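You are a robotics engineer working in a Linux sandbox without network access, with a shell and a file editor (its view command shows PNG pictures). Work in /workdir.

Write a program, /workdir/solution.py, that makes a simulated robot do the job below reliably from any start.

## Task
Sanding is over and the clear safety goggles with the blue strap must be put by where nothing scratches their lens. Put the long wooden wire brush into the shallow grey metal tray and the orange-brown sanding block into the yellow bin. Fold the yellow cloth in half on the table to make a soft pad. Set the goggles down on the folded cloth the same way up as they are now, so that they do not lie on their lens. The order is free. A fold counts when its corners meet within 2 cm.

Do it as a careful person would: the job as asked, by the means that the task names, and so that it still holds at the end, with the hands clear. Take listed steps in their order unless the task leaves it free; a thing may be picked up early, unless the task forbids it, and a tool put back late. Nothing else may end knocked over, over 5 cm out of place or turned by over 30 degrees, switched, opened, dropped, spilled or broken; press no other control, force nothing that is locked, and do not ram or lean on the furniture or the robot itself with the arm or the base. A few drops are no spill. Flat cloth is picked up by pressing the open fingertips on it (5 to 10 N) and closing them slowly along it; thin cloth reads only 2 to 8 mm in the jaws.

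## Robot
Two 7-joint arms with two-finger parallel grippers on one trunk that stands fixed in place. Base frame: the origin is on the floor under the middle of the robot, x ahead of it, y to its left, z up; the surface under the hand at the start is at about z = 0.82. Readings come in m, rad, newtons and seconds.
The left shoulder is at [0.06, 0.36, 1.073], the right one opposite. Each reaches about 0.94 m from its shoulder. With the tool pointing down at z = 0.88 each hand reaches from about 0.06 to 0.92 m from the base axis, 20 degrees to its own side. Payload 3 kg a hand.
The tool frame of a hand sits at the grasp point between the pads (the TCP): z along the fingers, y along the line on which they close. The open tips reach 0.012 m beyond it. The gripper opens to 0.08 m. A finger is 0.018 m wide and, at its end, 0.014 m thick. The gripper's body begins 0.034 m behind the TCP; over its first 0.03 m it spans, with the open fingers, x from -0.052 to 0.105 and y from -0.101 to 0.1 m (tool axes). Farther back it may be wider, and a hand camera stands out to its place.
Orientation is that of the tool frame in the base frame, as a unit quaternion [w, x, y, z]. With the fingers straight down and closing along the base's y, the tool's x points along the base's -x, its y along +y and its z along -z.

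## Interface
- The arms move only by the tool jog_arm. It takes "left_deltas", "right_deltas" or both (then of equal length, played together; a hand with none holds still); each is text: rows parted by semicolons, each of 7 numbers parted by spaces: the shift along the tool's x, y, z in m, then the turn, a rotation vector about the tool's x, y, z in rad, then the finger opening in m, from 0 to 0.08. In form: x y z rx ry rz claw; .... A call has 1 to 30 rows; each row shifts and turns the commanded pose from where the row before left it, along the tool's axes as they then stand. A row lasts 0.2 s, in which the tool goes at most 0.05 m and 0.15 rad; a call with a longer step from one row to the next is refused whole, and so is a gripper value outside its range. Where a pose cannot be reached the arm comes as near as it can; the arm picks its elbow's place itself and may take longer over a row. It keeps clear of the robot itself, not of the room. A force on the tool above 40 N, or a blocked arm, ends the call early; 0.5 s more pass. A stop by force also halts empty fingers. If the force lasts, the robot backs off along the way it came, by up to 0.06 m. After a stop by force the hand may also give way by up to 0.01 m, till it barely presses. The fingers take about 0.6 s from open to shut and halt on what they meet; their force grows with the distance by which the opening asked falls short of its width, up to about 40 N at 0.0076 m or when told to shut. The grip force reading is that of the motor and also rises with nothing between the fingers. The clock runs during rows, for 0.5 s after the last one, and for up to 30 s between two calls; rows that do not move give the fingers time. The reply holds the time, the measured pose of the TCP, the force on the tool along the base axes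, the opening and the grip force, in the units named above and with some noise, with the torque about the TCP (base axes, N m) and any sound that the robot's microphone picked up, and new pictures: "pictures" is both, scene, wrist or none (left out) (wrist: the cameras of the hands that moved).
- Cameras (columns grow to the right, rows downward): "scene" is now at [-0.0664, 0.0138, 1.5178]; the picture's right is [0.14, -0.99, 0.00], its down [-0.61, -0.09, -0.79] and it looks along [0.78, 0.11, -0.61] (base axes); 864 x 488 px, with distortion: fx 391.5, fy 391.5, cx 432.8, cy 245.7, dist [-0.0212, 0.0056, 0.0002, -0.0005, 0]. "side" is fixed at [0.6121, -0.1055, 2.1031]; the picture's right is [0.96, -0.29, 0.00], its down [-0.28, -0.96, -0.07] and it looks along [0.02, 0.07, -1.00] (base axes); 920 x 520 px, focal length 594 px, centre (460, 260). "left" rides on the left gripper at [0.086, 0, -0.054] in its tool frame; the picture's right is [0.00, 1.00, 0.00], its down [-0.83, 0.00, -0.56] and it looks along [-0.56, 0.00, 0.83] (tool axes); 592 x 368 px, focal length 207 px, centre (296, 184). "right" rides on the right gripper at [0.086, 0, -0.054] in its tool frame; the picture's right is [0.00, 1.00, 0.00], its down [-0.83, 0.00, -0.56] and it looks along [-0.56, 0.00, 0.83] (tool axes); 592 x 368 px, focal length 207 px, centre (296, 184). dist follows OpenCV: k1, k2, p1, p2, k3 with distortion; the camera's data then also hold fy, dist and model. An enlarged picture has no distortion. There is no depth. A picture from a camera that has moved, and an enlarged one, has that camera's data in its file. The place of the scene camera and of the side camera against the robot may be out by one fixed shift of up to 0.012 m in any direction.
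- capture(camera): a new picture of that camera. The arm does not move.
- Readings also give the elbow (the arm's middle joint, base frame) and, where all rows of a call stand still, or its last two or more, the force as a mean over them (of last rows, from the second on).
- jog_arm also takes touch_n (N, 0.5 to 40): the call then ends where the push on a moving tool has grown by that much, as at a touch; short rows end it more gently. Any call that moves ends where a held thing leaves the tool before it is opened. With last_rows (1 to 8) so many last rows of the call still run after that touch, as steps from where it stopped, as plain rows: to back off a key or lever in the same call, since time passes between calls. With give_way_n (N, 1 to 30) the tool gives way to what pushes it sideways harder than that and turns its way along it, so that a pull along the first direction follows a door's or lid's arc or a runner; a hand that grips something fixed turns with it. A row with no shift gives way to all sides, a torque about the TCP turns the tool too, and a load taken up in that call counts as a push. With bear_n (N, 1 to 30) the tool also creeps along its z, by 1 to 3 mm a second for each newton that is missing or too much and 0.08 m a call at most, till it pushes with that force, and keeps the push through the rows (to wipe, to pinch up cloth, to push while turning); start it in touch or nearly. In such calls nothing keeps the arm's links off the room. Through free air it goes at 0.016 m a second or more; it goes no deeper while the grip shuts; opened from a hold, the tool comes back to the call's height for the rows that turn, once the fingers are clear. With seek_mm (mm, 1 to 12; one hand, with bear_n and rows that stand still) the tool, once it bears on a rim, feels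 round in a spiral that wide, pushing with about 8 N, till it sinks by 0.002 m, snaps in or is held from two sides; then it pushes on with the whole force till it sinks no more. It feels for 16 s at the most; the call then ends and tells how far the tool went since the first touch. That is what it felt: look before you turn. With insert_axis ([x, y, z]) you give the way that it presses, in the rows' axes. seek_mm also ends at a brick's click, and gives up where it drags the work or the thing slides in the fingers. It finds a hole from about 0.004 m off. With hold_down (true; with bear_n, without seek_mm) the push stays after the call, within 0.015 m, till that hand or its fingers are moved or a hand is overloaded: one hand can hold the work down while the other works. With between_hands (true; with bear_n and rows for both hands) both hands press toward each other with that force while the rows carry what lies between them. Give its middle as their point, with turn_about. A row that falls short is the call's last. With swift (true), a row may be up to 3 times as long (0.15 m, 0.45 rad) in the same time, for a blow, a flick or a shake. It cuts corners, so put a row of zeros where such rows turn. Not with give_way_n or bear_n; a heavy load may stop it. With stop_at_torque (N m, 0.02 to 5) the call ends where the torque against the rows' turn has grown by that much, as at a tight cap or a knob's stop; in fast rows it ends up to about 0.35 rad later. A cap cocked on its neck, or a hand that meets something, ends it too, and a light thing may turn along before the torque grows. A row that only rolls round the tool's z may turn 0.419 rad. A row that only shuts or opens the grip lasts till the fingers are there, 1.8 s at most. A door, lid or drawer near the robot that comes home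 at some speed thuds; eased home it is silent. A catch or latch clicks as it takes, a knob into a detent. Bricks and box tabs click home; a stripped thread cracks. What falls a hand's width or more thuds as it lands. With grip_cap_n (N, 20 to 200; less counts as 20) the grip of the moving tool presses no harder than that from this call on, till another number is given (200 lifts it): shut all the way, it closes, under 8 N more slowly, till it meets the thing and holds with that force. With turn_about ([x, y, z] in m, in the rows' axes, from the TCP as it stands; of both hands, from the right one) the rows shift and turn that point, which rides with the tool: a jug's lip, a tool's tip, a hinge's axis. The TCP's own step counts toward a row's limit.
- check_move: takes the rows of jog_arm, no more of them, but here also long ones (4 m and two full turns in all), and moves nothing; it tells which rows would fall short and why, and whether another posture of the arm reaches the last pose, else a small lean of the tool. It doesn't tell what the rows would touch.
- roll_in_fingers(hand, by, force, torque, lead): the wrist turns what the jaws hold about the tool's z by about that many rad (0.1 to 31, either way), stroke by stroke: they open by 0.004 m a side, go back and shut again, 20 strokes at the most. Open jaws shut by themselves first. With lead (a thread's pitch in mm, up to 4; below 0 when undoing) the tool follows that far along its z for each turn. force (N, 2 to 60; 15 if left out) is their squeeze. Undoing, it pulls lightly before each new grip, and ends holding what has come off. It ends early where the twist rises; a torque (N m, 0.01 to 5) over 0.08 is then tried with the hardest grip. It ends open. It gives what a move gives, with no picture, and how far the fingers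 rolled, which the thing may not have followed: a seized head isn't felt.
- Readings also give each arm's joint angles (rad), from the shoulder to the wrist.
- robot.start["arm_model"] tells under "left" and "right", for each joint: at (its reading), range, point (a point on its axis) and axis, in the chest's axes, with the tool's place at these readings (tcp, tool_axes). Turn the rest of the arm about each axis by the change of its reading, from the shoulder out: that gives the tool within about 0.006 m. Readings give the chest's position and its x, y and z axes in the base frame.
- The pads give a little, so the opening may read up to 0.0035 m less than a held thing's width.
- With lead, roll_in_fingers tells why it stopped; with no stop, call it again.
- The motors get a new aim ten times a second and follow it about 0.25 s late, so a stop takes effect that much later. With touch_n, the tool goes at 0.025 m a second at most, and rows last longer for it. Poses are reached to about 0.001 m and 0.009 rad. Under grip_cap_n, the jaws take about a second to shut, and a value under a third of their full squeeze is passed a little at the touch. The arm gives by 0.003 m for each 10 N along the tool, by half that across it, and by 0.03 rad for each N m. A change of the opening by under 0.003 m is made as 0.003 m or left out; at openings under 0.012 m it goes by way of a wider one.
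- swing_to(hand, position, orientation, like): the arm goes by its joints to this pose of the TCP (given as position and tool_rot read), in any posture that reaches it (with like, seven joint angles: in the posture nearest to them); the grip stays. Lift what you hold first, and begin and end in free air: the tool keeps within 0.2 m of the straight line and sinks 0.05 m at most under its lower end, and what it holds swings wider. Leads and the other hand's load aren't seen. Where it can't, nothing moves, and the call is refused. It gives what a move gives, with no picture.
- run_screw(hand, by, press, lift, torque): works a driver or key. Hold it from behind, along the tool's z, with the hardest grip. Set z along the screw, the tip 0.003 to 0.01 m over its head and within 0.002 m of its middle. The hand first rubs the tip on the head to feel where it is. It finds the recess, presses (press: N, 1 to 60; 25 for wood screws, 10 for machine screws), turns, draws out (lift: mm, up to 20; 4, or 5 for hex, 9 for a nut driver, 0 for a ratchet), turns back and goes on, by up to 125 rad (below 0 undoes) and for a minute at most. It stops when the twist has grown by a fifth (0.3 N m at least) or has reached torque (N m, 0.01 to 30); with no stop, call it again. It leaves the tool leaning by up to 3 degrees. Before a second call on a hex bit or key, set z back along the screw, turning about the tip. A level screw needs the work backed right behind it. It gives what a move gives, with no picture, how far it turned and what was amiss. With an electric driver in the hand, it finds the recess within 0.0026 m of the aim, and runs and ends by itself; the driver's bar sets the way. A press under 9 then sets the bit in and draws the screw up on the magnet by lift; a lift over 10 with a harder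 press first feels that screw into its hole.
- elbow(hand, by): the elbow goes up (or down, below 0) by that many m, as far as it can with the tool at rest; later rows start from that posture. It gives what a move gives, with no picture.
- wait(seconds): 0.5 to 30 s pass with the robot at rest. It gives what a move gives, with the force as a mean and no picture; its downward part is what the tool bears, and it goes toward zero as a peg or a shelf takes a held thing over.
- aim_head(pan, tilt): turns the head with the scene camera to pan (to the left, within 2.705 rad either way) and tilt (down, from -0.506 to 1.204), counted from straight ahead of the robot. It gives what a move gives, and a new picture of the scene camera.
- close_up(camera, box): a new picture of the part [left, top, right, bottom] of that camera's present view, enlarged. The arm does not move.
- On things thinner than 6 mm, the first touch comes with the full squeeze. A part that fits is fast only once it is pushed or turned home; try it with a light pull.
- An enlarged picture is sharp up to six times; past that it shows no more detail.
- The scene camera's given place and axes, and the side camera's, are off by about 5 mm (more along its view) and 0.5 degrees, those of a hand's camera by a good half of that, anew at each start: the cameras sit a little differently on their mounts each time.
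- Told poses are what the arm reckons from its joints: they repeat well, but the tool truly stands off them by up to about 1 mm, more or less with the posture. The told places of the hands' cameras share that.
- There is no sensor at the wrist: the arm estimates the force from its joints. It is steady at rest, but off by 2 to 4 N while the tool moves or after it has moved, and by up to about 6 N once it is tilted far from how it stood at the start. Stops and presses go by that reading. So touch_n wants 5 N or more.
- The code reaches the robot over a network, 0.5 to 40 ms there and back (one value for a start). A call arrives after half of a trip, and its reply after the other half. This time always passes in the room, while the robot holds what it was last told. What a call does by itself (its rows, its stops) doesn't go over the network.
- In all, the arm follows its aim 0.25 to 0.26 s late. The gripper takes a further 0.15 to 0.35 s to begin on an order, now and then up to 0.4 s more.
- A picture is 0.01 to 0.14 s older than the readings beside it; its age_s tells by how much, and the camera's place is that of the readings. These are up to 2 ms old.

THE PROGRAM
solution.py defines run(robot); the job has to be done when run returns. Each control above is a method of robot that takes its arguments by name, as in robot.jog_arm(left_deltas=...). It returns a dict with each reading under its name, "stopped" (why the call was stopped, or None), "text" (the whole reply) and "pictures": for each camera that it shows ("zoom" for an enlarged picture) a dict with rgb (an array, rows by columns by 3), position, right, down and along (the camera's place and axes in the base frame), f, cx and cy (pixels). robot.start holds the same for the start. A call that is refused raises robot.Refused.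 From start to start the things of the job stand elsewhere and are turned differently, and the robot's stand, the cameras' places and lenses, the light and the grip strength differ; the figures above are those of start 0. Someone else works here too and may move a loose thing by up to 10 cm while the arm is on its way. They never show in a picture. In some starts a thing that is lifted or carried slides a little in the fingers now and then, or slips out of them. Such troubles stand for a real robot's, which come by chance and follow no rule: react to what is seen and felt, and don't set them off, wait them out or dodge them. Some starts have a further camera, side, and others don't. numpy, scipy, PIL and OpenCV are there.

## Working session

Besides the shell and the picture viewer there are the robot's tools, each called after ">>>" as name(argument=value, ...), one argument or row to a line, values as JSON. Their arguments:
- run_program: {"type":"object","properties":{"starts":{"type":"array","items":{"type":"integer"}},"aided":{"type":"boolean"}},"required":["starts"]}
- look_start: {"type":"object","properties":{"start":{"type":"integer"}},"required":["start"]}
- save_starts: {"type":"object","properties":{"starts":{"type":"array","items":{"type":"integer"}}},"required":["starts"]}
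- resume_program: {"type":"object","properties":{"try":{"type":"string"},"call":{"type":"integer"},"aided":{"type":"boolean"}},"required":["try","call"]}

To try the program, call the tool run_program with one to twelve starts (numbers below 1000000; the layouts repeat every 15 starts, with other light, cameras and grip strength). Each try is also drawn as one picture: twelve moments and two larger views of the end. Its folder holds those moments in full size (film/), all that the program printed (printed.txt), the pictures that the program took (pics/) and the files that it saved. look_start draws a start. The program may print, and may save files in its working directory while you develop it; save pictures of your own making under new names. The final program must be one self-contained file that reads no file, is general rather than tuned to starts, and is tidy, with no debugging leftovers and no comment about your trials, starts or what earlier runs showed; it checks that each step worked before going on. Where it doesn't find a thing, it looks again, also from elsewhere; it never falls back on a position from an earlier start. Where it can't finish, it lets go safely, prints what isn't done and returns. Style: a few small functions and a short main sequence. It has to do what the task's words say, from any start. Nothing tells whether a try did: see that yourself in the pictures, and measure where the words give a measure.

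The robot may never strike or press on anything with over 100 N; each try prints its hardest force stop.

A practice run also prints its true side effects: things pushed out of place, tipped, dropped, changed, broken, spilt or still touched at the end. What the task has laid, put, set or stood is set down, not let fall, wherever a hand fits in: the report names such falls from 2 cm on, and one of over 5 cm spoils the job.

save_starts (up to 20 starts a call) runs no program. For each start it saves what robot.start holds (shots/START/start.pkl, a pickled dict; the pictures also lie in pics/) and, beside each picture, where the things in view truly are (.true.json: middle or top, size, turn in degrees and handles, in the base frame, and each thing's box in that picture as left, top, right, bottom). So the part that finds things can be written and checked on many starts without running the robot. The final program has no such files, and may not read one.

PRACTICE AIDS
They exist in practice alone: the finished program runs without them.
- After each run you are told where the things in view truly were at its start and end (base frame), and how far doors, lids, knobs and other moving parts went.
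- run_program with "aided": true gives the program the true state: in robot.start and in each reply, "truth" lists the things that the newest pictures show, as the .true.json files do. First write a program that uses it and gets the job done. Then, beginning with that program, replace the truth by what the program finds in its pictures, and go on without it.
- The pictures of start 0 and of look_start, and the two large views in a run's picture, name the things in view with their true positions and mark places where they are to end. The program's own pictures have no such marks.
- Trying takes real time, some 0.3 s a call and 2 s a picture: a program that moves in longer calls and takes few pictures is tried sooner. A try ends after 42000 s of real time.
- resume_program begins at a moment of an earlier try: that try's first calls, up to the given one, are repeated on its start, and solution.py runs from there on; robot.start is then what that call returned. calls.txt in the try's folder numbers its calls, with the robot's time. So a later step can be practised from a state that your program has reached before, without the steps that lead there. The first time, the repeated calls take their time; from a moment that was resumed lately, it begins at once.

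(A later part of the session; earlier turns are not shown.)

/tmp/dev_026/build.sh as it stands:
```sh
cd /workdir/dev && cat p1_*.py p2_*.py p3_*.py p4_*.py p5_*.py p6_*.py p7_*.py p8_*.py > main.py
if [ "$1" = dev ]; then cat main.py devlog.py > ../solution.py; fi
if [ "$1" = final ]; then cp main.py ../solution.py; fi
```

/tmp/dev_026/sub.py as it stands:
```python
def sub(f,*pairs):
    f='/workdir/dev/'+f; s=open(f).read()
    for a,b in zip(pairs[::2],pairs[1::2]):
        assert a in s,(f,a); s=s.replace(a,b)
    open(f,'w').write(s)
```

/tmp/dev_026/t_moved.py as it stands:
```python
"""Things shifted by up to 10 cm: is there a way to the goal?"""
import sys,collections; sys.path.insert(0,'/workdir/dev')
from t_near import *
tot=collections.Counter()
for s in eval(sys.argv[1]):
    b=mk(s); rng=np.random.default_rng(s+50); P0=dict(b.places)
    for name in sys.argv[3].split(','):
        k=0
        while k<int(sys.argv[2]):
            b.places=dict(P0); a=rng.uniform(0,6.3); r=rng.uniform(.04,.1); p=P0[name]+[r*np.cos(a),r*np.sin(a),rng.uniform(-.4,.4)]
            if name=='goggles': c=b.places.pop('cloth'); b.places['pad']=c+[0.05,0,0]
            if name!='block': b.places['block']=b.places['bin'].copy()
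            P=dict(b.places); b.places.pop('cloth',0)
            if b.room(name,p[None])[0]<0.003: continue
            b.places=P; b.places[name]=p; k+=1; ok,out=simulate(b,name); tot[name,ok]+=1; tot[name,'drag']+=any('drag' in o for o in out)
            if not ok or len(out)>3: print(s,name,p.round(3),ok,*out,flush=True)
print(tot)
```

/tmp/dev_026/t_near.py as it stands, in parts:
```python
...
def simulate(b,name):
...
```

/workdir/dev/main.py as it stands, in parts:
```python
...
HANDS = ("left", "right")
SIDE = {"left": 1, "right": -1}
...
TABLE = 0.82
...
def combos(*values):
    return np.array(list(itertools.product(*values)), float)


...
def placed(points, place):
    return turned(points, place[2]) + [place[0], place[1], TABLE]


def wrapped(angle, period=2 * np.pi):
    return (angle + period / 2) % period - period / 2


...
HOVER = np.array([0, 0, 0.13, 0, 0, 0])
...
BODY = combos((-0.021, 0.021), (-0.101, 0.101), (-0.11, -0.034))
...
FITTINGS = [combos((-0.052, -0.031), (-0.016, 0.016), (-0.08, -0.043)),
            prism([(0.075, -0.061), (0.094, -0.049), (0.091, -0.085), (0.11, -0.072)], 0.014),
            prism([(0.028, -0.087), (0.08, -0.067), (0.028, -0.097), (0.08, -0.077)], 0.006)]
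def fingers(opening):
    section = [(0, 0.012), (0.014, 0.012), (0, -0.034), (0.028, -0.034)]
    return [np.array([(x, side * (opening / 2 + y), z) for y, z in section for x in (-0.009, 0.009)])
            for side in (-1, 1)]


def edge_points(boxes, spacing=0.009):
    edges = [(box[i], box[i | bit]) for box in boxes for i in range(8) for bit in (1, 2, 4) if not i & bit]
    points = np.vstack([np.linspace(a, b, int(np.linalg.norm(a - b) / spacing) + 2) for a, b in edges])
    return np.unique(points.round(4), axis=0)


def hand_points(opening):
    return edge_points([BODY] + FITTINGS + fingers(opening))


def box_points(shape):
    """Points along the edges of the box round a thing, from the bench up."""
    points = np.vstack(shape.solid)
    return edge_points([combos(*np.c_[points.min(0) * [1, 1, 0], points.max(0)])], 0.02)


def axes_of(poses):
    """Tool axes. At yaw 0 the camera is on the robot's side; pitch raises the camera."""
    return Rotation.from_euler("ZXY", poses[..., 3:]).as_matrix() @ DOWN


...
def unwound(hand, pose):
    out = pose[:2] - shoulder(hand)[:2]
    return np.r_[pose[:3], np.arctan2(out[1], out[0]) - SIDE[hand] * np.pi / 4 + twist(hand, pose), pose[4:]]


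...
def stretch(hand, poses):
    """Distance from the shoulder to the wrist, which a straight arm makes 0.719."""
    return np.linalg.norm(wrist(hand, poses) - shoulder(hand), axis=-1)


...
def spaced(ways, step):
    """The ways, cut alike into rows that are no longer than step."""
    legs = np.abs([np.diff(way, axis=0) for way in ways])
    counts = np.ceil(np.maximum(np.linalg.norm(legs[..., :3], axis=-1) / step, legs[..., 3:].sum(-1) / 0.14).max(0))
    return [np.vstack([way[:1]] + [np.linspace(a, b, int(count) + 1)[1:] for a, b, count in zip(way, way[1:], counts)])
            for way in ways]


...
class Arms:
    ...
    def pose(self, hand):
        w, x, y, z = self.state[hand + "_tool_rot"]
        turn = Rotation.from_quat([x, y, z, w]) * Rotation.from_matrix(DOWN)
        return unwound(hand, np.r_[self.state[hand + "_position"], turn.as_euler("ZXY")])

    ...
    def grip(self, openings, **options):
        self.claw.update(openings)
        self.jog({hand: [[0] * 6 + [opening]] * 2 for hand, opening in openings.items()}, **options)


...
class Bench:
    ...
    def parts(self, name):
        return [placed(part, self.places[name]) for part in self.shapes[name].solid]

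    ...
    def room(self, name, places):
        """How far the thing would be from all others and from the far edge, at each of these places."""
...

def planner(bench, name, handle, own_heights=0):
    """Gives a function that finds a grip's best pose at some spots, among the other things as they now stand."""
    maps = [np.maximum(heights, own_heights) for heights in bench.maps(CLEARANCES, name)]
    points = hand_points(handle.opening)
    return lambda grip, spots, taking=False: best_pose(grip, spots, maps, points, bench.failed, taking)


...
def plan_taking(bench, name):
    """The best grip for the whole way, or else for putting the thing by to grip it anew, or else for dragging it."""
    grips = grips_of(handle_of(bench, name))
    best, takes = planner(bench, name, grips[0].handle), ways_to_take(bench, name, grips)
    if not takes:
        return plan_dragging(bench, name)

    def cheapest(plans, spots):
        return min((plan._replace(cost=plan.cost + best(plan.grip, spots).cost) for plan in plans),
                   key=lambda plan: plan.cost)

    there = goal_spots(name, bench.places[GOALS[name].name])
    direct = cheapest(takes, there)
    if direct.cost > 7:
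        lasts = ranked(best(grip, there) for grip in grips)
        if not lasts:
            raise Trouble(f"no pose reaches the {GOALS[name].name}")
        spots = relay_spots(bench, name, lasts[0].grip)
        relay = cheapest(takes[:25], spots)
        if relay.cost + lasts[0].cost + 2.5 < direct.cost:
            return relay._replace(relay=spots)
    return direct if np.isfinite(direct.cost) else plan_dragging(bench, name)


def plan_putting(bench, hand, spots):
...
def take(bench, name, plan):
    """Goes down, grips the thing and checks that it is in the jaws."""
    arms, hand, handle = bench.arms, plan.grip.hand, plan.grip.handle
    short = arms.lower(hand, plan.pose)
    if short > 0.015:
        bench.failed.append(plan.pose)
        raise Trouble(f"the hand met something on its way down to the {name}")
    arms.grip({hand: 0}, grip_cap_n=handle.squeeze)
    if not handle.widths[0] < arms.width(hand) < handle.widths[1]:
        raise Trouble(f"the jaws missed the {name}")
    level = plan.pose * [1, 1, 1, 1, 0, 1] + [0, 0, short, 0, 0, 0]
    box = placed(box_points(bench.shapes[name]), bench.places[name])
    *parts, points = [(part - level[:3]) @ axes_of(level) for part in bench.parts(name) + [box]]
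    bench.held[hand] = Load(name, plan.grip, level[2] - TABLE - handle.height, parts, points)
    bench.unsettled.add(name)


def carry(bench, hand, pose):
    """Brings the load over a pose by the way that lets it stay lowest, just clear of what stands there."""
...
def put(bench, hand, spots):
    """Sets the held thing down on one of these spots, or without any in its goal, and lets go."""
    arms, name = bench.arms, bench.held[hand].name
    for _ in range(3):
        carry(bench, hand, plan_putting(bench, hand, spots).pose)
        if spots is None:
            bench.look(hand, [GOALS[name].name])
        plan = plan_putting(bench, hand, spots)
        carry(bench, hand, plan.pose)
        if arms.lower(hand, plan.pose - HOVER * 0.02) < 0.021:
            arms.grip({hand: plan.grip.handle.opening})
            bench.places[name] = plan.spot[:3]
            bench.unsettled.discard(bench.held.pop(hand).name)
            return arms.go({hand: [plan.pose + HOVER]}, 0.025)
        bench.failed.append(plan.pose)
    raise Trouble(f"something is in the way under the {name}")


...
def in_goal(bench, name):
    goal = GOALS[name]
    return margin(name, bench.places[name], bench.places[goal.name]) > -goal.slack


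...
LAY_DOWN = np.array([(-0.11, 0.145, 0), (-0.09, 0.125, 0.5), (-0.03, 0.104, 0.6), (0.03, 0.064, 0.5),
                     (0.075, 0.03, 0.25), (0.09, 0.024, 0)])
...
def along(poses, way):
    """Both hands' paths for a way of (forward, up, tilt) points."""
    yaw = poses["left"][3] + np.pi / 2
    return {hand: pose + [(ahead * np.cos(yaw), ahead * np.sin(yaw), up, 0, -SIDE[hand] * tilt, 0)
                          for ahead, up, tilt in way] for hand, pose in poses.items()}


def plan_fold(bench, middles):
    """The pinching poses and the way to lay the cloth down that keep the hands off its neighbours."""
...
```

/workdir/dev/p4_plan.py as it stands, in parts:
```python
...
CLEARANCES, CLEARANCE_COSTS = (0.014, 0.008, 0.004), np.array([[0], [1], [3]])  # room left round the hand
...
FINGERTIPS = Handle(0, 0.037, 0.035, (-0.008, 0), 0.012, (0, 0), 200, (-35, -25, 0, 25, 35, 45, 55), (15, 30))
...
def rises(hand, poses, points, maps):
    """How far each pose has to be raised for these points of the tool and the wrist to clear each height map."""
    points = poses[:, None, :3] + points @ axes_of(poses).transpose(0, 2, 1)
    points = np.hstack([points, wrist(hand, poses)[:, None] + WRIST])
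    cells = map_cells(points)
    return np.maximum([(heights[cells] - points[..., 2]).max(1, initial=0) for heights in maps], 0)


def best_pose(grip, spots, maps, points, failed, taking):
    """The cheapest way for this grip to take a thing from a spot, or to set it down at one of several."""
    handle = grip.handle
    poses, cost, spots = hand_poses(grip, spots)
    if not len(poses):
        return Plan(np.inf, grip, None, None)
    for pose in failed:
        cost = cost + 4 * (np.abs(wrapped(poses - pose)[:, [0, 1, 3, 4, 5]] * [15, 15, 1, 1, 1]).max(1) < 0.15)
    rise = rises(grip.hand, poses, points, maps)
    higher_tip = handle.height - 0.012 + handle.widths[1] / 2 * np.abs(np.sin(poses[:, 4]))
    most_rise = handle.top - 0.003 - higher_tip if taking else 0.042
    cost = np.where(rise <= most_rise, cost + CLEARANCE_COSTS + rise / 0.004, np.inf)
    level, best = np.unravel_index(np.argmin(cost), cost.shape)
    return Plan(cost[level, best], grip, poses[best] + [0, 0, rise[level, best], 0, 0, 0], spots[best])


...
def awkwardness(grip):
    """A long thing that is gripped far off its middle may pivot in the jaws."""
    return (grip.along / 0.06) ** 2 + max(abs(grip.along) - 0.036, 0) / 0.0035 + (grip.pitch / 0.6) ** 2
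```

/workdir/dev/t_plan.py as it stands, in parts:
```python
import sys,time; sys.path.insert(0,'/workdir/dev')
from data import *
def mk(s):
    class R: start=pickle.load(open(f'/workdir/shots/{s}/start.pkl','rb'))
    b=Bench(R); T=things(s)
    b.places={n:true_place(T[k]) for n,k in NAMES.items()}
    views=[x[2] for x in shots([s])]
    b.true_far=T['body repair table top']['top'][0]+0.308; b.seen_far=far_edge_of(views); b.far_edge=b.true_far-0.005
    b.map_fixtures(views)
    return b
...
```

```bash
cd /workdir/dev; python3 - <<'EOF'
import sys; sys.path.insert(0,'/workdir/dev')
from sub import sub
sub('p4_plan.py',
'''(grip.along / 0.06) ** 2 + max(abs(grip.along) - 0.036, 0) / 0.0035 + (grip.pitch / 0.6) ** 2''',
'''abs(grip.along / 0.04) ** 3 + (grip.pitch / 0.6) ** 2''')
sub('p6_job.py','if direct.cost > 7:','if direct.cost > 5:')
EOF
sh build.sh; cd ..; python3 dev/t_plan.py 'range(15)' block,brush | cut -c1-140 > /tmp/new.txt; cp dev/main.py /tmp/main_new.py; cp /tmp/solution_026.py dev/main.py; python3 dev/t_plan.py 'range(15)' block,brush | cut -c1-140 > /tmp/old.txt; cp /tmp/main_new.py dev/main.py; for f in old new; do sed -E 's/ \([0-9.]+s\)//; s/take +[0-9.]+/take/; s/(goal|\]) +[0-9.]+ ([lr])/\1 \2/; s/ far err.*//' /tmp/$f.txt > /tmp/$f.2; done; diff -U1 /tmp/old.2 /tmp/new.2 | grep -v '^@@' | cut -c1-130
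```

```text
--- /tmp/old.2	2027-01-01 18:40:08.086102639 +0000
+++ /tmp/new.2	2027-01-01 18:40:08.088039100 +0000
 == 1
-   block take r s-36 ypr [ 47. -12.  -5.] z 23 r0.704 -> goal r s-36 ypr [ 28. -12.   0.] z 34 r0.683
+   block take r s-24 ypr [ 47. -12. -10.] z 26 r0.710 -> goal r s-24 ypr [ 28. -12.   0.] z 30 r0.685
    brush take l s-53 ypr [-37. -15.   0.] z 25 r0.665 -> goal l s-53 ypr [-78. -15.   8.] z 32 r0.707
    block take r s-36 ypr [70. 10.  0.] z 23 r0.648 -> goal r s-36 ypr [43. 10.  0.] z 27 r0.601
-   brush take l s-80 ypr [-35. -15.   0.] z 25 r0.613 -> goal l s-80 ypr [-90. -15.   8.] z 31 r0.683
+   brush take l s  0 ypr [-35. -15.   0.] z 25 r0.689 -> RELAY [ 0.74 -0.08] l s  0 ypr [-60. -15.   0.] z 25 r0.681
+   brush take r s  0 ypr [120.   0.   0.] z 25 r0.651 -> goal r s  0 ypr [-66.   0.   0.] z 29 r0.381
 == 3
 == 4
-   block take r s 36 ypr [-39.   0.   5.] z 23 r0.690 -> goal r s 36 ypr [-20.   0.   0.] z 29 r0.643
+   block take r s-24 ypr [141.  20.  -5.] z 23 r0.690 -> goal r s-24 ypr [160.  20.   5.] z 29 r0.641
    brush take l s  0 ypr [ 27. -15.   0.] z 25 r0.679 -> goal l s  0 ypr [-66. -15.   0.] z 29 r0.692
    block take r s 24 ypr [ 34. -12.   0.] z 23 r0.691 -> goal r s 24 ypr [ 41. -12.   0.] z 29 r0.635
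-   brush take l s 80 ypr [  5. -15.   0.] z 25 r0.691 -> goal l s 80 ypr [-90. -15.   0.] z 29 r0.666
+   brush take l s 53 ypr [  5. -15.  -8.] z 25 r0.707 -> goal l s 53 ypr [-90. -15.   8.] z 29 r0.669
 == 7
    block take r s-12 ypr [150.  10.   0.] z 23 r0.672 -> goal r s-12 ypr [ 92.  10. -20.] z 39 r0.712
-   brush take r s 80 ypr [-163.   24.    0.] z 25 r0.675 -> goal r s 80 ypr [90. 24.  0.] z 29 r0.551
+   brush take r s 53 ypr [-163.   24.    0.] z 25 r0.701 -> goal r s 53 ypr [102.  24.   0.] z 29 r0.518
 == 12
    block take r s-36 ypr [-57.   0.   5.] z 23 r0.680 -> goal r s-36 ypr [ 75.   0. -15.] z 29 r0.704
-   brush take l s-53 ypr [-14. -15.   0.] z 25 r0.628 -> goal l s-53 ypr [-90. -15.   8.] z 29 r0.685
+   brush take l s-27 ypr [-14. -15.   0.] z 25 r0.654 -> goal l s-27 ypr [-66. -15.   0.] z 29 r0.710
 == 14
```

```bash
cd /workdir/dev; python3 - <<'EOF'
import sys; sys.path.insert(0,'/workdir/dev')
from sub import sub
sub('p4_plan.py',
'''abs(grip.along / 0.04) ** 3 + (grip.pitch / 0.6) ** 2''',
'''(grip.along / 0.06) ** 2 + max(abs(grip.along) - 0.036, 0) / 0.008 + (grip.pitch / 0.6) ** 2''',
'''def best_pose(grip, spots, maps, points, failed, taking):
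''','''def best_pose(grip, spots, clearing, failed, taking):
''',
'''    rise = rises(grip.hand, poses, points, maps)
''','''    rise = clearing(grip.hand, poses)
''')
sub('p3_move.py',
'''def hand_points(opening):
    return edge_points([BODY] + FITTINGS + fingers(opening))
''','''def hand_points(opening):
    return edge_points([BODY] + FITTINGS + fingers(opening))


def swept_points(opening):
    """The hand's points, with those that its fingertips pass as they shut or open."""
    return np.r_[hand_points(opening), combos((-0.009, 0.009), np.arange(-opening / 2, opening / 2, 0.008), (0.012,))]
''')
sub('p6_job.py',
'''def planner(bench, name, handle, own_heights=0):
    """Gives a function that finds a grip's best pose at some spots, among the other things as they now stand."""
    maps = [np.maximum(heights, own_heights) for heights in bench.maps(CLEARANCES, name)]
    points = hand_points(handle.opening)
    return lambda grip, spots, taking=False: best_pose(grip, spots, maps, points, bench.failed, taking)
''','''def planner(bench, name, handle, own_heights=None):
    """Gives a function that finds a grip's best pose at some spots, among the other things as they now stand."""
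    maps, swept, points = bench.maps(CLEARANCES, name), swept_points(handle.opening), hand_points(handle.opening)

    def clearing(hand, poses):
        over_itself = 0 if own_heights is None else rises(hand, poses, points, [own_heights])
        return np.maximum(rises(hand, poses, swept, maps), over_itself)

    return lambda grip, spots, taking=False: best_pose(grip, spots, clearing, bench.failed, taking)
''',
'if direct.cost > 5:','if direct.cost > 7:',
'''    box = placed(box_points(bench.shapes[name]), bench.places[name])
    *parts, points = [(part - level[:3]) @ axes_of(level) for part in bench.parts(name) + [box]]
''','''    box = box_points(bench.shapes[name])
    box[:, 2] -= np.maximum(plan.grip.along * (plan.grip.along - box[:, 0]), 0) / 0.2  # the longer end may sag
    *parts, points = [(placed(part, bench.places[name]) - level[:3]) @ axes_of(level)
                      for part in bench.shapes[name].solid + [box]]
''',
'''plan.pose - HOVER * 0.02) < 0.021:''','''plan.pose - HOVER * 0.02) < 0.028:''')
EOF
sh build.sh; cd ..; python3 dev/t_plan.py 'range(15)' block,brush,goggles | cut -c1-140 > /tmp/new.txt; cp dev/main.py /tmp/main_new.py; cp /tmp/solution_026.py dev/main.py; python3 dev/t_plan.py 'range(15)' block,brush,goggles | cut -c1-140 > /tmp/old.txt; cp /tmp/main_new.py dev/main.py; for f in old new; do sed -E 's/ \([0-9.]+s\)//; s/take +[0-9.]+/take/; s/(goal|\]) +[0-9.]+ ([lr])/\1 \2/; s/ far err.*//' /tmp/$f.txt > /tmp/$f.2; done; diff -U0 -F '^==' /tmp/old.2 /tmp/new.2 | sed 's/^@@.*@@//' | cut -c1-130; cat dev/t_carry.py
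```

```text
--- /tmp/old.2	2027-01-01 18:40:48.825595048 +0000
+++ /tmp/new.2	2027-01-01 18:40:48.828038320 +0000
 == 1
-   brush take l s-53 ypr [-37. -15.   0.] z 25 r0.665 -> goal l s-53 ypr [-78. -15.   8.] z 32 r0.707
+   brush take l s  0 ypr [-37. -15.   8.] z 25 r0.700 -> RELAY [0.56 0.21] l s  0 ypr [  0. -15.   0.] z 25 r0.392
+   brush take r s  0 ypr [-180.    0.    0.] z 25 r0.671 -> goal r s  0 ypr [66.  0.  0.] z 29 r0.520
 == 2
-   brush take l s-80 ypr [-35. -15.   0.] z 25 r0.613 -> goal l s-80 ypr [-90. -15.   8.] z 31 r0.683
+   brush take l s-53 ypr [-35. -15.   0.] z 25 r0.638 -> goal l s-53 ypr [-78. -15.   0.] z 29 r0.708
 == 6
-   brush take l s 80 ypr [  5. -15.   0.] z 25 r0.691 -> goal l s 80 ypr [-90. -15.   0.] z 29 r0.666
+   brush take l s 53 ypr [  5. -15.  -8.] z 25 r0.707 -> goal l s 53 ypr [-90. -15.   8.] z 29 r0.669
 == 11
-   brush take r s 80 ypr [-163.   24.    0.] z 25 r0.675 -> goal r s 80 ypr [90. 24.  0.] z 29 r0.551
+   brush take r s 27 ypr [-163.   36.    0.] z 36 r0.703 -> goal r s 27 ypr [114.  36.   0.] z 40 r0.490
 == 13
-   brush take l s-53 ypr [-14. -15.   0.] z 25 r0.628 -> goal l s-53 ypr [-90. -15.   8.] z 29 r0.685
+   brush take l s-27 ypr [-14. -15.   0.] z 25 r0.654 -> goal l s-27 ypr [-66. -15.   0.] z 29 r0.710
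import sys; sys.path.insert(0,'/workdir/dev')
from t_plan import *
for s in eval(sys.argv[1]):
    b=mk(s); o=[]
    for name in ('block','brush'):
      for k in range(4):
        try: p=plan_taking(b,name)
        except Trouble as e: o.append(str(e)); break
        h=p.grip.hand
        if p.grip.handle is FINGERTIPS:
            way=b.free_spots(name,shoulder(h))[0,:2]-b.places[name][:2]; way*=min(1,0.09/np.linalg.norm(way)); b.places[name]=b.places[name]+[*way,0]; o.append('drag'); continue
        A=b.arms; A.lower=lambda *a:0; A.grip=lambda *a,**k:0; A.width=lambda h:0.035; A.pose=lambda hh,P=A.__class__.pose: unwound(hh,p.pose) if hh==h else P(A,hh)
        take(b,name,p); q=plan_putting(b,h,p.spot)
        A.go=lambda paths,*a: o.append(f"{name[:2]}{h[0]} c{p.cost:.0f} r{stretch(h,paths[h]).max():.3f} "+''.join('%x'%min(15,round((z-p.pose[2])*100)) for z in paths[h][:,2]))
        carry(b,h,q.pose); del A.pose; b.held={}; b.places[name]=q.spot[:3]
        if p.spot is None: break
    print(s,' | '.join(o))
```

```bash
cd /workdir/dev; sed -i 's|max(abs(grip.along) - 0.036, 0) / 0.008|max(abs(grip.along) - 0.036, 0) / 0.01|' p4_plan.py; sh build.sh; cat > t_carry.py <<'EOF'
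import sys; sys.path.insert(0,'/workdir/dev')
from t_plan import *
for s in eval(sys.argv[1]):
    b=mk(s); o=[]
    for name in ('block','brush'):
      for k in range(4):
        p=plan_taking(b,name); h=p.grip.hand
        A=b.arms; A.lower=lambda *a:0; A.grip=lambda *a,**k:0; A.width=lambda h:0.035; A.pose=lambda hh,P=A.__class__.pose: unwound(hh,p.pose) if hh==h else P(A,hh)
        take(b,name,p); q=plan_putting(b,h,p.relay)
        A.go=lambda paths,*a: o.append(f"{name[:2]}{h[0]} s{p.grip.along*1000:.0f} z{(p.pose[2]-TABLE)*1000:.0f} r{stretch(h,paths[h]).max():.3f} "+''.join('%x'%min(15,round((z-p.pose[2])*100)) for z in paths[h][:,2]))
        carry(b,h,q.pose); del A.pose; b.held={}; b.places[name]=q.spot[:3]
        if p.relay is None: break
    print(s,' | '.join(o))
EOF
cat > t_rim.py <<'EOF'
"""Brush in, on or beside the tray: is there a way, and do the shutting jaws stay off the tray's walls?"""
import sys,collections; sys.path.insert(0,'/workdir/dev')
from t_near import *
tot=collections.Counter()
for s in eval(sys.argv[1]):
    b=mk(s); rng=np.random.default_rng(s); b.places['block']=b.places['bin'].copy(); T=b.places['tray']; k=0
    while k<int(sys.argv[2]):
        p=np.r_[T[:2]+rng.uniform([-.08,-.05],[.14,.25]),T[2]+rng.normal(0,.4)]
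        P=dict(b.places); b.places={n:v for n,v in P.items() if n not in('tray','cloth')}; free=b.room('brush',p[None])[0]>0.003; b.places=P
        if not free: continue
        k+=1; b.places['brush']=p; inside=in_goal(b,'brush'); hit=False
        with contextlib.suppress(Trouble):
            q=plan_taking(b,'brush'); pts=combos((-.009,.009),np.arange(-.04,.04,.002),(.012,))
            hit=q.grip.handle is not FINGERTIPS and rises(q.grip.hand,q.pose[None],pts,b.maps([0.002],'brush')).max()>0.001
        ok,out=simulate(b,'brush'); tot['inside' if inside else 'outside','ok' if ok else 'FAIL']+=1; tot['jaws sweep the wall']+=hit; tot['drag']+=any('drag' in o for o in out)
        if not ok: print(s,(p-T).round(3),inside,*out)
print(sorted(tot.items(),key=str))
EOF
cd ..; python3 dev/t_carry.py 'range(15)'; timeout 280 python3 dev/t_rim.py 'range(0,15,2)' 14 > /tmp/rim_new.txt; tail -15 /tmp/rim_new.txt
```

```text
0 blr s-24 z26 r0.708 333358acdddddd | brl s-53 z25 r0.702 666666666666689aa8668a
1 blr s-36 z23 r0.703 33333347acdeeeeeee | brl s-53 z25 r0.707 66666666666668aaaaa7668a
2 blr s-36 z23 r0.648 33333579ceeccce | brl s-53 z25 r0.709 66666666669ccccdb8878668a
3 blr s24 z26 r0.701 35898acdddddddddddd | brl s0 z25 r0.674 33333333333366666666666
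4 blr s36 z23 r0.689 3333335569beeeeedccee | brl s0 z25 r0.690 33333333333334666666666
5 blr s36 z24 r0.707 4444444444443457acddeee | brl s0 z25 r0.659 3333333333335666666666
6 blr s24 z23 r0.689 33358bcdddddddc | brl s53 z25 r0.705 6666666666666679aaa76668a
7 blr s-36 z23 r0.690 4577abdeeeeecce | brl s0 z25 r0.634 33333333333666666666
8 blr s36 z23 r0.669 33468bceee | brl s0 z25 r0.678 333333336666666666
9 blr s-36 z23 r0.704 334557accdeeeeeeb | brl s0 z25 r0.659 333333333333336666666666
10 blr s36 z23 r0.694 69beeeeedddce | brl s0 z25 r0.637 33333333666666666
11 blr s24 z23 r0.682 3333333455 | blr s-12 z23 r0.713 57addddddeeeee | brr s53 z25 r0.697 6666666669ceeeecaa
12 blr s36 z23 r0.682 33333347accddeec | brl s0 z25 r0.696 33333333333336666666666
6 [ 0.117 -0.032  0.699] False no hand reaches the brush
12 [ 0.067 -0.015 -0.043] False no hand reaches the brush
[('drag', 2), ('jaws sweep the wall', np.int64(0)), (('inside', 'ok'), 4), (('outside', 'FAIL'), 2), (('outside', 'ok'), 106)]Traceback (most recent call last):
  File "/workdir/dev/t_carry.py", line 9, in <module>
    take(b,name,p); q=plan_putting(b,h,p.relay)
    ~~~~^^^^^^^^^^
  File "/workdir/dev/main.py", line 864, in take
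    raise Trouble(f"the jaws missed the {name}")
main.Trouble: the jaws missed the block
```

```bash
cd /workdir; cp dev/main.py /tmp/main_new.py; cp /tmp/solution_026.py dev/main.py; timeout 280 python3 dev/t_rim.py 'range(0,15,2)' 14 | tail -4; cp /tmp/main_new.py dev/main.py
```

```text
[('drag', 0), ('jaws sweep the wall', np.int64(31)), (('inside', 'ok'), 4), (('outside', 'ok'), 108)]
```

```bash
cd /workdir; sh dev/build.sh; python3 dev/t_plan.py '[13,14]' | cut -c1-150; (timeout 500 python3 dev/t_near.py 'range(15)' 8 | grep -v True | tail -5) & (timeout 500 python3 dev/t_moved.py 'range(15)' 5 block,brush,goggles | tail -8) ; wait
```

```text
== 13 far err -0.016
   block DRAG  5.1 r s -8 ypr [ 15. -35.   0.] z 52 r0.699 by [-0.097 -0.026]
   block take  5.0 r s-36 ypr [-57.   0.   5.] z 23 r0.680 -> goal  4.4 r s-36 ypr [ 75.   0. -15.] z 29 r0.704 (0.3s)
   brush take  3.3 l s-27 ypr [-14. -15.   0.] z 25 r0.654 -> goal  2.9 l s-27 ypr [-66. -15.   0.] z 29 r0.710 (0.1s)
   goggl take  0.0 l s  0 ypr [-41.   0.   0.] z 66 r0.447 -> goal  0.0 l s  0 ypr [179.   0.   0.] z 70 r0.604 (0.0s)
== 14 far err -0.003
   block take  1.2 r s 36 ypr [97.  0.  0.] z 23 r0.616 -> goal  0.8 r s 36 ypr [-24.   0.   0.] z 29 r0.658 (0.6s)
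   brush take  5.3 l s 53 ypr [ 21. -15.  -8.] z 25 r0.697 -> goal  1.6 l s 53 ypr [-90. -15.   8.] z 29 r0.683 (0.1s)
   goggl take  0.0 l s  0 ypr [-148.    0.    0.] z 66 r0.345 -> goal  0.0 l s  0 ypr [-1.  0.  0.] z 70 r0.604 (0.0s)
Counter({('block', True): 75, ('brush', True): 75, ('goggles', True): 75, ('block', 'drag'): 10, ('brush', 'drag'): 0, ('goggles', 'drag'): 0})
```

```bash
cd /workdir; cat > dev/t_fold.py <<'EOF'
import sys; sys.path.insert(0,'/workdir/dev')
from t_plan import *
for s in range(15):
    b=mk(s); o=[]
    for gone in (True,False):
        P=dict(b.places)
        if gone: b.places['block']=b.places['bin'].copy(); b.places['brush']=b.places['tray'].copy()
        c=b.places['cloth']; mid={h:placed([0,.13*SIDE[h],0],[*c[:2],wrapped(c[2],np.pi/2)])[:2] for h in HANDS}
        poses,lay=plan_fold(b,mid); paths=along(poses,lay); fine={h:spaced([paths[h]],0.005)[0] for h in HANDS}
        o.append(f"inset {[round(np.linalg.norm(poses[h][:2]-mid[h])*1000) for h in HANDS]} shift {(lay[0,0]+.11)*1000:.0f} tilt {lay[2,2]:.1f} reach {max(stretch(h,paths[h]).max() for h in HANDS):.3f} between {max(rises(h,fine[h],hand_points(0.005),b.maps([0.008])).max() for h in HANDS)*1000:.0f}")
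        b.places=P
    print(s,' | '.join(o))
EOF
python3 dev/t_fold.py
```

```text
0 inset [25, 25] shift 0 tilt 0.6 reach 0.646 between 0 | inset [25, 25] shift -30 tilt 0.6 reach 0.619 between 0
1 inset [25, 25] shift 0 tilt 0.6 reach 0.646 between 0 | inset [25, 25] shift 0 tilt 0.6 reach 0.646 between 0
2 inset [25, 25] shift 0 tilt 0.6 reach 0.578 between 0 | inset [25, 25] shift 0 tilt 0.6 reach 0.578 between 0
3 inset [25, 25] shift 0 tilt 0.6 reach 0.622 between 0 | inset [25, 25] shift 0 tilt 0.6 reach 0.622 between 0
4 inset [25, 25] shift 0 tilt 0.6 reach 0.622 between 0 | inset [25, 25] shift 0 tilt 0.6 reach 0.622 between 0
5 inset [25, 25] shift 0 tilt 0.6 reach 0.622 between 0 | inset [25, 25] shift 0 tilt 0.3 reach 0.589 between 0
6 inset [25, 25] shift 0 tilt 0.6 reach 0.646 between 0 | inset [25, 25] shift 0 tilt 0.6 reach 0.646 between 0
7 inset [25, 25] shift 0 tilt 0.6 reach 0.604 between 0 | inset [25, 25] shift 0 tilt 0.6 reach 0.604 between 0
8 inset [25, 25] shift 0 tilt 0.6 reach 0.604 between 0 | inset [25, 25] shift -60 tilt 0.6 reach 0.555 between 0
9 inset [25, 25] shift 0 tilt 0.6 reach 0.578 between 0 | inset [25, 25] shift 0 tilt 0.6 reach 0.578 between 0
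10 inset [25, 25] shift 0 tilt 0.6 reach 0.604 between 0 | inset [25, 25] shift 0 tilt 0.6 reach 0.604 between 0
11 inset [25, 25] shift 0 tilt 0.6 reach 0.666 between 0 | inset [25, 25] shift 0 tilt 0.6 reach 0.666 between 0
12 inset [25, 25] shift 0 tilt 0.6 reach 0.604 between 0 | inset [25, 25] shift 0 tilt 0.6 reach 0.604 between 0
13 inset [25, 25] shift 0 tilt 0.6 reach 0.600 between 0 | inset [25, 25] shift 0 tilt 0.6 reach 0.600 between 0
14 inset [25, 25] shift 0 tilt 0.6 reach 0.600 between 0 | inset [25, 25] shift 0 tilt 0.6 reach 0.600 between 0
```

```bash
cd /workdir; timeout 560 python3 dev/t_near.py 'range(15)' 6 | grep -a "False\|Counter" | cut -c1-200; sh dev/build.sh dev; python3 -c "import ast;ast.parse(open('/workdir/solution.py').read())"; awk 'length>120{print FILENAME": "FNR}' dev/main.py
cat dev/brief.py
```

```text
Counter({True: 90})
import sys,glob,re
for d in sorted(glob.glob(f'/workdir/runs/{sys.argv[1]}*'),key=lambda d:int(d.split('start')[1])):
    s=int(d.split('start')[1]); P=open(d+'/printed.txt').read().strip().splitlines(); L=open(d+'/log.txt').read().splitlines() if glob.glob(d+'/log.txt') else []
    ev=[]; last=''
    for l in L:
        n=int(l[1:4]); t=l[12:].strip()
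        if 'TROUBLE' in t:
            m=t.split('TROUBLE')[1].strip()[:48]
            if m!=last: ev.append(f'{n}:!{m}')
            last=m
        elif 'MOVED' in t:
            a=re.findall(r'\[([^\]]*)\]',t); a=[[float(x) for x in b.split(',')] for b in a]; nm=t.split('MOVED')[1].split('[')[0].split()[-1]
            if nm!='cloth' : ev.append(f'{n}:mv {nm}({(a[1][0]-a[0][0])*1e3:.0f},{(a[1][1]-a[0][1])*1e3:.0f})')
        elif 'FOLDGAP' in t: ev.append(f'{n}:'+re.sub(r'[ .]+',' ',t))
        elif re.match(r'(take|put|drag) done',t): ev.append(f"{n}:{t.split()[0]}"+(t.split("'")[1][:2] if t[0]!='p' else '')); last=''
        elif 'thud' in t.lower(): ev.append(f'{n}:THUD')
    print(f'{s}(L{s%15})',' '.join(ev),'|',' / '.join(P[-2:])[:200])
```

>>> run_program(
  starts=[15,30,225,69,216,226,221,224,223,32],
  aided=true,
)

```text
start 15: the program ran to its end; ended at 359 s after 160 calls; force stops 0; side effects: none; picture: runs/032_start15/film.png
truly, at the start (base frame, m): wire brush middle [0.852, 0.223, 0.839], turned 51.0 degrees; silver plug tray top [0.644, -0.3, 0.824], turned 90.0 degrees; sanding block middle [0.88, -0.091, 0.837], turned -30.0 degrees; parts bin middle [0.896, -0.365, 0.87], turned -157.0 degrees; polishing cloth middle [0.599, 0.032, 0.821], its own corners [[0.732, -0.105, 0.821], [0.736, 0.156, 0.821], [0.473, 0.163, 0.821], [0.469, -0.098, 0.821]], 100% lying open; body repair table top top [0.71, -0.2, 0.82], turned 90.0 degrees; safety goggles middle [0.609, 0.33, 0.857], turned 111.0 degrees; plug tray middle [0.644, -0.3, 0.837], turned 90.0 degrees
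truly, at the end (base frame, m): wire brush middle [0.647, -0.299, 0.838], turned -115.0 degrees; silver plug tray top [0.644, -0.3, 0.824], turned 90.0 degrees; sanding block middle [0.886, -0.346, 0.847], turned 23.0 degrees; parts bin middle [0.896, -0.365, 0.87], turned -157.0 degrees; polishing cloth middle [0.646, 0.033, 0.822], its own corners [[0.59, -0.101, 0.821], [0.584, 0.159, 0.821], [0.584, 0.16, 0.823], [0.59, -0.098, 0.822]], 54% lying open; body repair table top top [0.71, -0.2, 0.82], turned 90.0 degrees; safety goggles middle [0.647, 0.037, 0.86], turned -2.0 degrees; plug tray middle [0.644, -0.3, 0.837], turned 90.0 degrees
truly, parts that move: diagnostic station print button slides from 0 (shut) to 5 (open) mm: -0 at the start, -0 to -0 on the way, -0 at the end
block: it slipped out of the jaws
brush: it slipped out of the jaws
brush: it slipped out of the jaws
All done.
calls 160 t 354.4 cpu 58

start 30: the program ran to its end; ended at 328 s after 149 calls; force stops 0; side effects: none; picture: runs/032_start30/film.png
truly, at the start (base frame, m): wire brush middle [0.852, 0.223, 0.839], turned 51.0 degrees; silver plug tray top [0.644, -0.3, 0.824], turned 90.0 degrees; sanding block middle [0.88, -0.091, 0.837], turned -30.0 degrees; parts bin middle [0.896, -0.365, 0.87], turned -157.0 degrees; polishing cloth middle [0.599, 0.031, 0.821], its own corners [[0.732, -0.105, 0.821], [0.736, 0.155, 0.821], [0.473, 0.162, 0.821], [0.469, -0.098, 0.821]], 100% lying open; body repair table top top [0.71, -0.2, 0.82], turned 90.0 degrees; safety goggles middle [0.609, 0.33, 0.857], turned 111.0 degrees; plug tray middle [0.644, -0.3, 0.837], turned 90.0 degrees
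truly, at the end (base frame, m): wire brush middle [0.643, -0.305, 0.843], turned 66.0 degrees; silver plug tray top [0.644, -0.3, 0.824], turned 90.0 degrees; sanding block middle [0.887, -0.354, 0.846], turned 23.0 degrees; parts bin middle [0.896, -0.365, 0.87], turned -157.0 degrees; polishing cloth middle [0.65, 0.027, 0.822], its own corners [[0.587, -0.106, 0.821], [0.592, 0.154, 0.821], [0.592, 0.156, 0.823], [0.591, -0.102, 0.823]], 55% lying open; body repair table top top [0.71, -0.2, 0.82], turned 90.0 degrees; safety goggles middle [0.654, 0.028, 0.86], turned -4.0 degrees; plug tray middle [0.644, -0.3, 0.837], turned 90.0 degrees
brush: the hand met something on its way down to the brush
brush: it slipped out of the jaws
brush: it slipped out of the jaws
brush: it slipped out of the jaws
All done.
calls 149 t 324.3 cpu 55

start 225: the program ran to its end; ended at 222 s after 98 calls; force stops 0; side effects: none; picture: runs/032_start225/film.png
truly, at the start (base frame, m): wire brush middle [0.852, 0.223, 0.839], turned 51.0 degrees; silver plug tray top [0.644, -0.3, 0.824], turned 90.0 degrees; sanding block middle [0.88, -0.091, 0.837], turned -30.0 degrees; parts bin middle [0.896, -0.365, 0.87], turned -157.0 degrees; polishing cloth middle [0.599, 0.031, 0.821], its own corners [[0.732, -0.105, 0.821], [0.736, 0.155, 0.821], [0.473, 0.162, 0.821], [0.469, -0.098, 0.821]], 100% lying open; body repair table top top [0.71, -0.2, 0.82], turned 90.0 degrees; safety goggles middle [0.609, 0.33, 0.857], turned 111.0 degrees; plug tray middle [0.644, -0.3, 0.837], turned 90.0 degrees
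truly, at the end (base frame, m): wire brush middle [0.646, -0.309, 0.843], turned -90.0 degrees; silver plug tray top [0.644, -0.3, 0.824], turned 90.0 degrees; sanding block middle [0.888, -0.348, 0.846], turned 23.0 degrees; parts bin middle [0.896, -0.365, 0.87], turned -157.0 degrees; polishing cloth middle [0.649, 0.028, 0.822], its own corners [[0.586, -0.105, 0.821], [0.59, 0.156, 0.821], [0.589, 0.155, 0.822], [0.591, -0.102, 0.823]], 54% lying open; body repair table top top [0.71, -0.2, 0.82], turned 90.0 degrees; safety goggles middle [0.652, 0.027, 0.86], turned 0.0 degrees; plug tray middle [0.644, -0.3, 0.837], turned 90.0 degrees
block: it slipped out of the jaws
All done.
calls 98 t 218.1 cpu 42

start 69: the program ran to its end; ended at 530 s after 231 calls; force stops 0; side effects: none; picture: runs/032_start69/film.png
truly, at the start (base frame, m): wire brush middle [0.825, 0.185, 0.839], turned -8.0 degrees; silver plug tray top [0.571, -0.25, 0.824], turned 90.0 degrees; sanding block middle [0.789, 0.005, 0.837], turned 106.0 degrees; parts bin middle [0.796, -0.286, 0.87], turned -7.0 degrees; polishing cloth middle [0.499, 0.082, 0.821], its own corners [[0.632, -0.055, 0.821], [0.636, 0.206, 0.821], [0.373, 0.213, 0.821], [0.369, -0.048, 0.821]], 100% lying open; body repair table top top [0.61, -0.15, 0.82], turned 90.0 degrees; safety goggles middle [0.582, 0.337, 0.857], turned 168.0 degrees; plug tray middle [0.571, -0.25, 0.837], turned 90.0 degrees
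truly, at the end (base frame, m): wire brush middle [0.572, -0.259, 0.838], turned -114.0 degrees; silver plug tray top [0.568, -0.267, 0.824], turned 90.0 degrees; sanding block middle [0.796, -0.301, 0.846], turned -7.0 degrees; parts bin middle [0.796, -0.286, 0.87], turned -7.0 degrees; polishing cloth middle [0.555, 0.081, 0.822], its own corners [[0.493, -0.052, 0.821], [0.495, 0.208, 0.821], [0.494, 0.208, 0.823], [0.498, -0.05, 0.823]], 57% lying open; body repair table top top [0.61, -0.15, 0.82], turned 90.0 degrees; safety goggles middle [0.562, 0.081, 0.859], turned 0.0 degrees; plug tray middle [0.568, -0.267, 0.837], turned 90.0 degrees
brush: the jaws missed the brush
brush: it slipped out of the jaws
brush: it slipped out of the jaws
cloth: the pinch was uneven
cloth: the pinch was uneven
cloth: the pinch was uneven
All done.
calls 231 t 530.2 cpu 122

start 216: the program ran to its end; ended at 171 s after 76 calls; force stops 0; side effects: none; picture: runs/032_start216/film.png
truly, at the start (base frame, m): wire brush middle [0.933, 0.144, 0.839], turned -174.0 degrees; silver plug tray top [0.596, -0.3, 0.824], turned 90.0 degrees; sanding block middle [0.813, 0.016, 0.837], turned -146.0 degrees; parts bin middle [0.827, -0.309, 0.87], turned 41.0 degrees; polishing cloth middle [0.599, 0.032, 0.821], its own corners [[0.732, -0.105, 0.821], [0.736, 0.156, 0.821], [0.473, 0.163, 0.821], [0.469, -0.098, 0.821]], 100% lying open; body repair table top top [0.71, -0.2, 0.82], turned 90.0 degrees; safety goggles middle [0.51, 0.365, 0.857], turned 17.0 degrees; plug tray middle [0.596, -0.3, 0.837], turned 90.0 degrees; wheel weight middle [0.819, -0.369, 0.827], turned 29.0 degrees; wheel weight middle [0.852, -0.337, 0.827], turned 42.0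 degrees
truly, at the end (base frame, m): wire brush middle [0.602, -0.298, 0.843], turned 90.0 degrees; silver plug tray top [0.596, -0.3, 0.824], turned 90.0 degrees; sanding block middle [0.829, -0.323, 0.846], turned -139.0 degrees; parts bin middle [0.827, -0.309, 0.87], turned 41.0 degrees; polishing cloth middle [0.647, 0.03, 0.822], its own corners [[0.581, -0.101, 0.821], [0.592, 0.16, 0.821], [0.59, 0.158, 0.822], [0.587, -0.1, 0.823]], 56% lying open; body repair table top top [0.71, -0.2, 0.82], turned 90.0 degrees; safety goggles middle [0.651, 0.033, 0.859], turned 1.0 degrees; plug tray middle [0.596, -0.3, 0.837], turned 90.0 degrees
All done.
calls 76 t 166.9 cpu 37

start 226: the program ran to its end; ended at 172 s after 76 calls; force stops 0; side effects: none; picture: runs/032_start226/film.png
truly, at the start (base frame, m): wire brush middle [0.892, 0.23, 0.839], turned -37.0 degrees; silver plug tray top [0.665, -0.3, 0.824], turned 90.0 degrees; sanding block middle [0.83, 0.042, 0.837], turned 47.0 degrees; parts bin middle [0.888, -0.324, 0.87], turned 28.0 degrees; polishing cloth middle [0.599, 0.031, 0.821], its own corners [[0.732, -0.105, 0.821], [0.736, 0.155, 0.821], [0.473, 0.162, 0.821], [0.469, -0.098, 0.821]], 100% lying open; body repair table top top [0.71, -0.2, 0.82], turned 90.0 degrees; safety goggles middle [0.661, 0.373, 0.857], turned -26.0 degrees; plug tray middle [0.665, -0.3, 0.837], turned 90.0 degrees
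truly, at the end (base frame, m): wire brush middle [0.673, -0.298, 0.843], turned -76.0 degrees; silver plug tray top [0.665, -0.3, 0.824], turned 90.0 degrees; sanding block middle [0.898, -0.331, 0.846], turned 28.0 degrees; parts bin middle [0.888, -0.324, 0.87], turned 28.0 degrees; polishing cloth middle [0.65, 0.031, 0.822], its own corners [[0.589, -0.103, 0.821], [0.589, 0.157, 0.821], [0.589, 0.158, 0.823], [0.594, -0.099, 0.823]], 56% lying open; body repair table top top [0.71, -0.2, 0.82], turned 90.0 degrees; safety goggles middle [0.652, 0.031, 0.86], turned 2.0 degrees; plug tray middle [0.665, -0.3, 0.837], turned 90.0 degrees
All done.
calls 76 t 167.9 cpu 37

start 221: the program ran to its end; ended at 211 s after 90 calls; force stops 0; side effects: none; picture: runs/032_start221/film.png
truly, at the start (base frame, m): wire brush middle [0.891, 0.019, 0.839], turned -163.0 degrees; silver plug tray top [0.686, -0.4, 0.824], turned 90.0 degrees; sanding block middle [0.926, -0.196, 0.837], turned -177.0 degrees; parts bin middle [0.898, -0.417, 0.87], turned 92.0 degrees; polishing cloth middle [0.599, -0.069, 0.821], its own corners [[0.732, -0.205, 0.821], [0.736, 0.055, 0.821], [0.473, 0.062, 0.821], [0.469, -0.198, 0.821]], 100% lying open; body repair table top top [0.71, -0.3, 0.82], turned 90.0 degrees; safety goggles middle [0.64, 0.264, 0.857], turned -12.0 degrees; plug tray middle [0.686, -0.4, 0.837], turned 90.0 degrees
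truly, at the end (base frame, m): wire brush middle [0.685, -0.4, 0.843], turned 102.0 degrees; silver plug tray top [0.686, -0.4, 0.824], turned 90.0 degrees; sanding block middle [0.914, -0.412, 0.846], turned 89.0 degrees; parts bin middle [0.898, -0.417, 0.87], turned 92.0 degrees; polishing cloth middle [0.647, -0.068, 0.822], its own corners [[0.585, -0.202, 0.821], [0.587, 0.059, 0.821], [0.588, 0.06, 0.822], [0.589, -0.198, 0.823]], 56% lying open; body repair table top top [0.71, -0.3, 0.82], turned 90.0 degrees; safety goggles middle [0.648, -0.063, 0.859], turned 6.0 degrees
All done.
calls 90 t 206.4 cpu 42

start 224: the program ran to its end; ended at 171 s after 76 calls; force stops 0; side effects: none; picture: runs/032_start224/film.png
truly, at the start (base frame, m): wire brush middle [0.892, 0.08, 0.839], turned -159.0 degrees; silver plug tray top [0.559, -0.35, 0.824], turned 90.0 degrees; sanding block middle [0.741, -0.166, 0.837], turned -83.0 degrees; parts bin middle [0.829, -0.418, 0.87], turned 156.0 degrees; polishing cloth middle [0.549, -0.018, 0.821], its own corners [[0.682, -0.155, 0.821], [0.686, 0.106, 0.821], [0.423, 0.113, 0.821], [0.419, -0.148, 0.821]], 100% lying open; body repair table top top [0.66, -0.25, 0.82], turned 90.0 degrees; safety goggles middle [0.521, 0.272, 0.857], turned -148.0 degrees; plug tray middle [0.559, -0.35, 0.837], turned 90.0 degrees; wheel weight middle [0.857, -0.342, 0.827], turned 168.0 degrees; wheel weight middle [0.844, -0.383, 0.827], turned 157.0 degrees; wheel weight middle [0.906, -0.357, 0.827], turned 167.0 degrees; wheel weight middle [0.887, -0.4, 0.827], turned 145.0 degrees
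truly, at the end (base frame, m): wire brush middle [0.56, -0.345, 0.843], turned 90.0 degrees; silver plug tray top [0.559, -0.35, 0.824], turned 90.0 degrees; sanding block middle [0.84, -0.401, 0.847], turned -24.0 degrees; parts bin middle [0.829, -0.418, 0.87], turned 156.0 degrees; polishing cloth middle [0.596, -0.019, 0.822], its own corners [[0.534, -0.154, 0.821], [0.535, 0.107, 0.821], [0.536, 0.108, 0.822], [0.54, -0.15, 0.823]], 56% lying open; body repair table top top [0.66, -0.25, 0.82], turned 90.0 degrees; safety goggles middle [0.599, -0.017, 0.859], turned 7.0 degrees; plug tray middle [0.559, -0.35, 0.837], turned 90.0 degrees
All done.
calls 76 t 165.6 cpu 36

start 223: the program ran to its end; ended at 320 s after 136 calls; force stops 0; side effects: none; picture: runs/032_start223/film.png
truly, at the start (base frame, m): wire brush middle [0.868, 0.238, 0.839], turned -14.0 degrees; silver plug tray top [0.5, -0.394, 0.824], turned 90.0 degrees; sanding block middle [0.908, -0.081, 0.837], turned -57.0 degrees; parts bin middle [0.88, -0.427, 0.87], turned 75.0 degrees; polishing cloth middle [0.549, -0.019, 0.821], its own corners [[0.682, -0.155, 0.821], [0.686, 0.105, 0.821], [0.423, 0.112, 0.821], [0.419, -0.148, 0.821]], 100% lying open; body repair table top top [0.66, -0.25, 0.82], turned 90.0 degrees; safety goggles middle [0.556, 0.281, 0.857], turned 139.0 degrees; plug tray middle [0.5, -0.394, 0.837], turned 90.0 degrees
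truly, at the end (base frame, m): wire brush middle [0.502, -0.393, 0.843], turned -66.0 degrees; silver plug tray top [0.5, -0.394, 0.824], turned 90.0 degrees; sanding block middle [0.903, -0.432, 0.847], turned 76.0 degrees; parts bin middle [0.88, -0.427, 0.87], turned 75.0 degrees; polishing cloth middle [0.597, -0.017, 0.822], its own corners [[0.533, -0.15, 0.821], [0.54, 0.111, 0.821], [0.539, 0.111, 0.823], [0.539, -0.148, 0.823]], 56% lying open; body repair table top top [0.66, -0.25, 0.82], turned 90.0 degrees; safety goggles middle [0.601, -0.018, 0.86], turned 1.0 degrees; plug tray middle [0.5, -0.394, 0.837], turned 90.0 degrees
brush: it slipped out of the jaws
brush: it slipped out of the jaws
goggles: it slipped out of the jaws
All done.
calls 136 t 316.2 cpu 62

start 32: the program ran to its end; ended at 266 s after 120 calls; force stops 0; side effects: none; picture: runs/032_start32/film.png
truly, at the start (base frame, m): wire brush middle [0.834, 0.076, 0.839], turned -35.0 degrees; silver plug tray top [0.527, -0.4, 0.824], turned 90.0 degrees; sanding block middle [0.744, -0.091, 0.837], turned 70.0 degrees; parts bin middle [0.756, -0.341, 0.87], turned -137.0 degrees; polishing cloth middle [0.499, -0.068, 0.821], its own corners [[0.632, -0.205, 0.821], [0.636, 0.056, 0.821], [0.373, 0.063, 0.821], [0.369, -0.198, 0.821]], 100% lying open; body repair table top top [0.61, -0.3, 0.82], turned 90.0 degrees; safety goggles middle [0.538, 0.246, 0.857], turned -113.0 degrees; wheel weight middle [0.697, -0.286, 0.827], turned -125.0 degrees; wheel weight middle [0.731, -0.246, 0.827], turned -126.0 degrees; wheel weight middle [0.73, -0.313, 0.827], turned -136.0 degrees; wheel weight middle [0.762, -0.28, 0.827], turned -148.0 degrees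; felt pad middle [0.8, 0.33, 0.84], turned -180.0 degrees; plug tray middle [0.527, -0.4, 0.837], turned 90.0 degrees
truly, at the end (base frame, m): wire brush middle [0.524, -0.405, 0.843], turned -114.0 degrees; silver plug tray top [0.527, -0.4, 0.824], turned 90.0 degrees; sanding block middle [0.751, -0.334, 0.845], turned 43.0 degrees; parts bin middle [0.756, -0.341, 0.87], turned -137.0 degrees; polishing cloth middle [0.549, -0.071, 0.822], its own corners [[0.484, -0.203, 0.821], [0.492, 0.058, 0.821], [0.493, 0.059, 0.822], [0.488, -0.2, 0.823]], 56% lying open; body repair table top top [0.61, -0.3, 0.82], turned 90.0 degrees; safety goggles middle [0.552, -0.072, 0.86], turned 0.0 degrees; plug tray middle [0.527, -0.4, 0.837], turned 90.0 degrees
brush: it slipped out of the jaws
goggles: it slipped out of the jaws
All done.
calls 120 t 261.3 cpu 50
```

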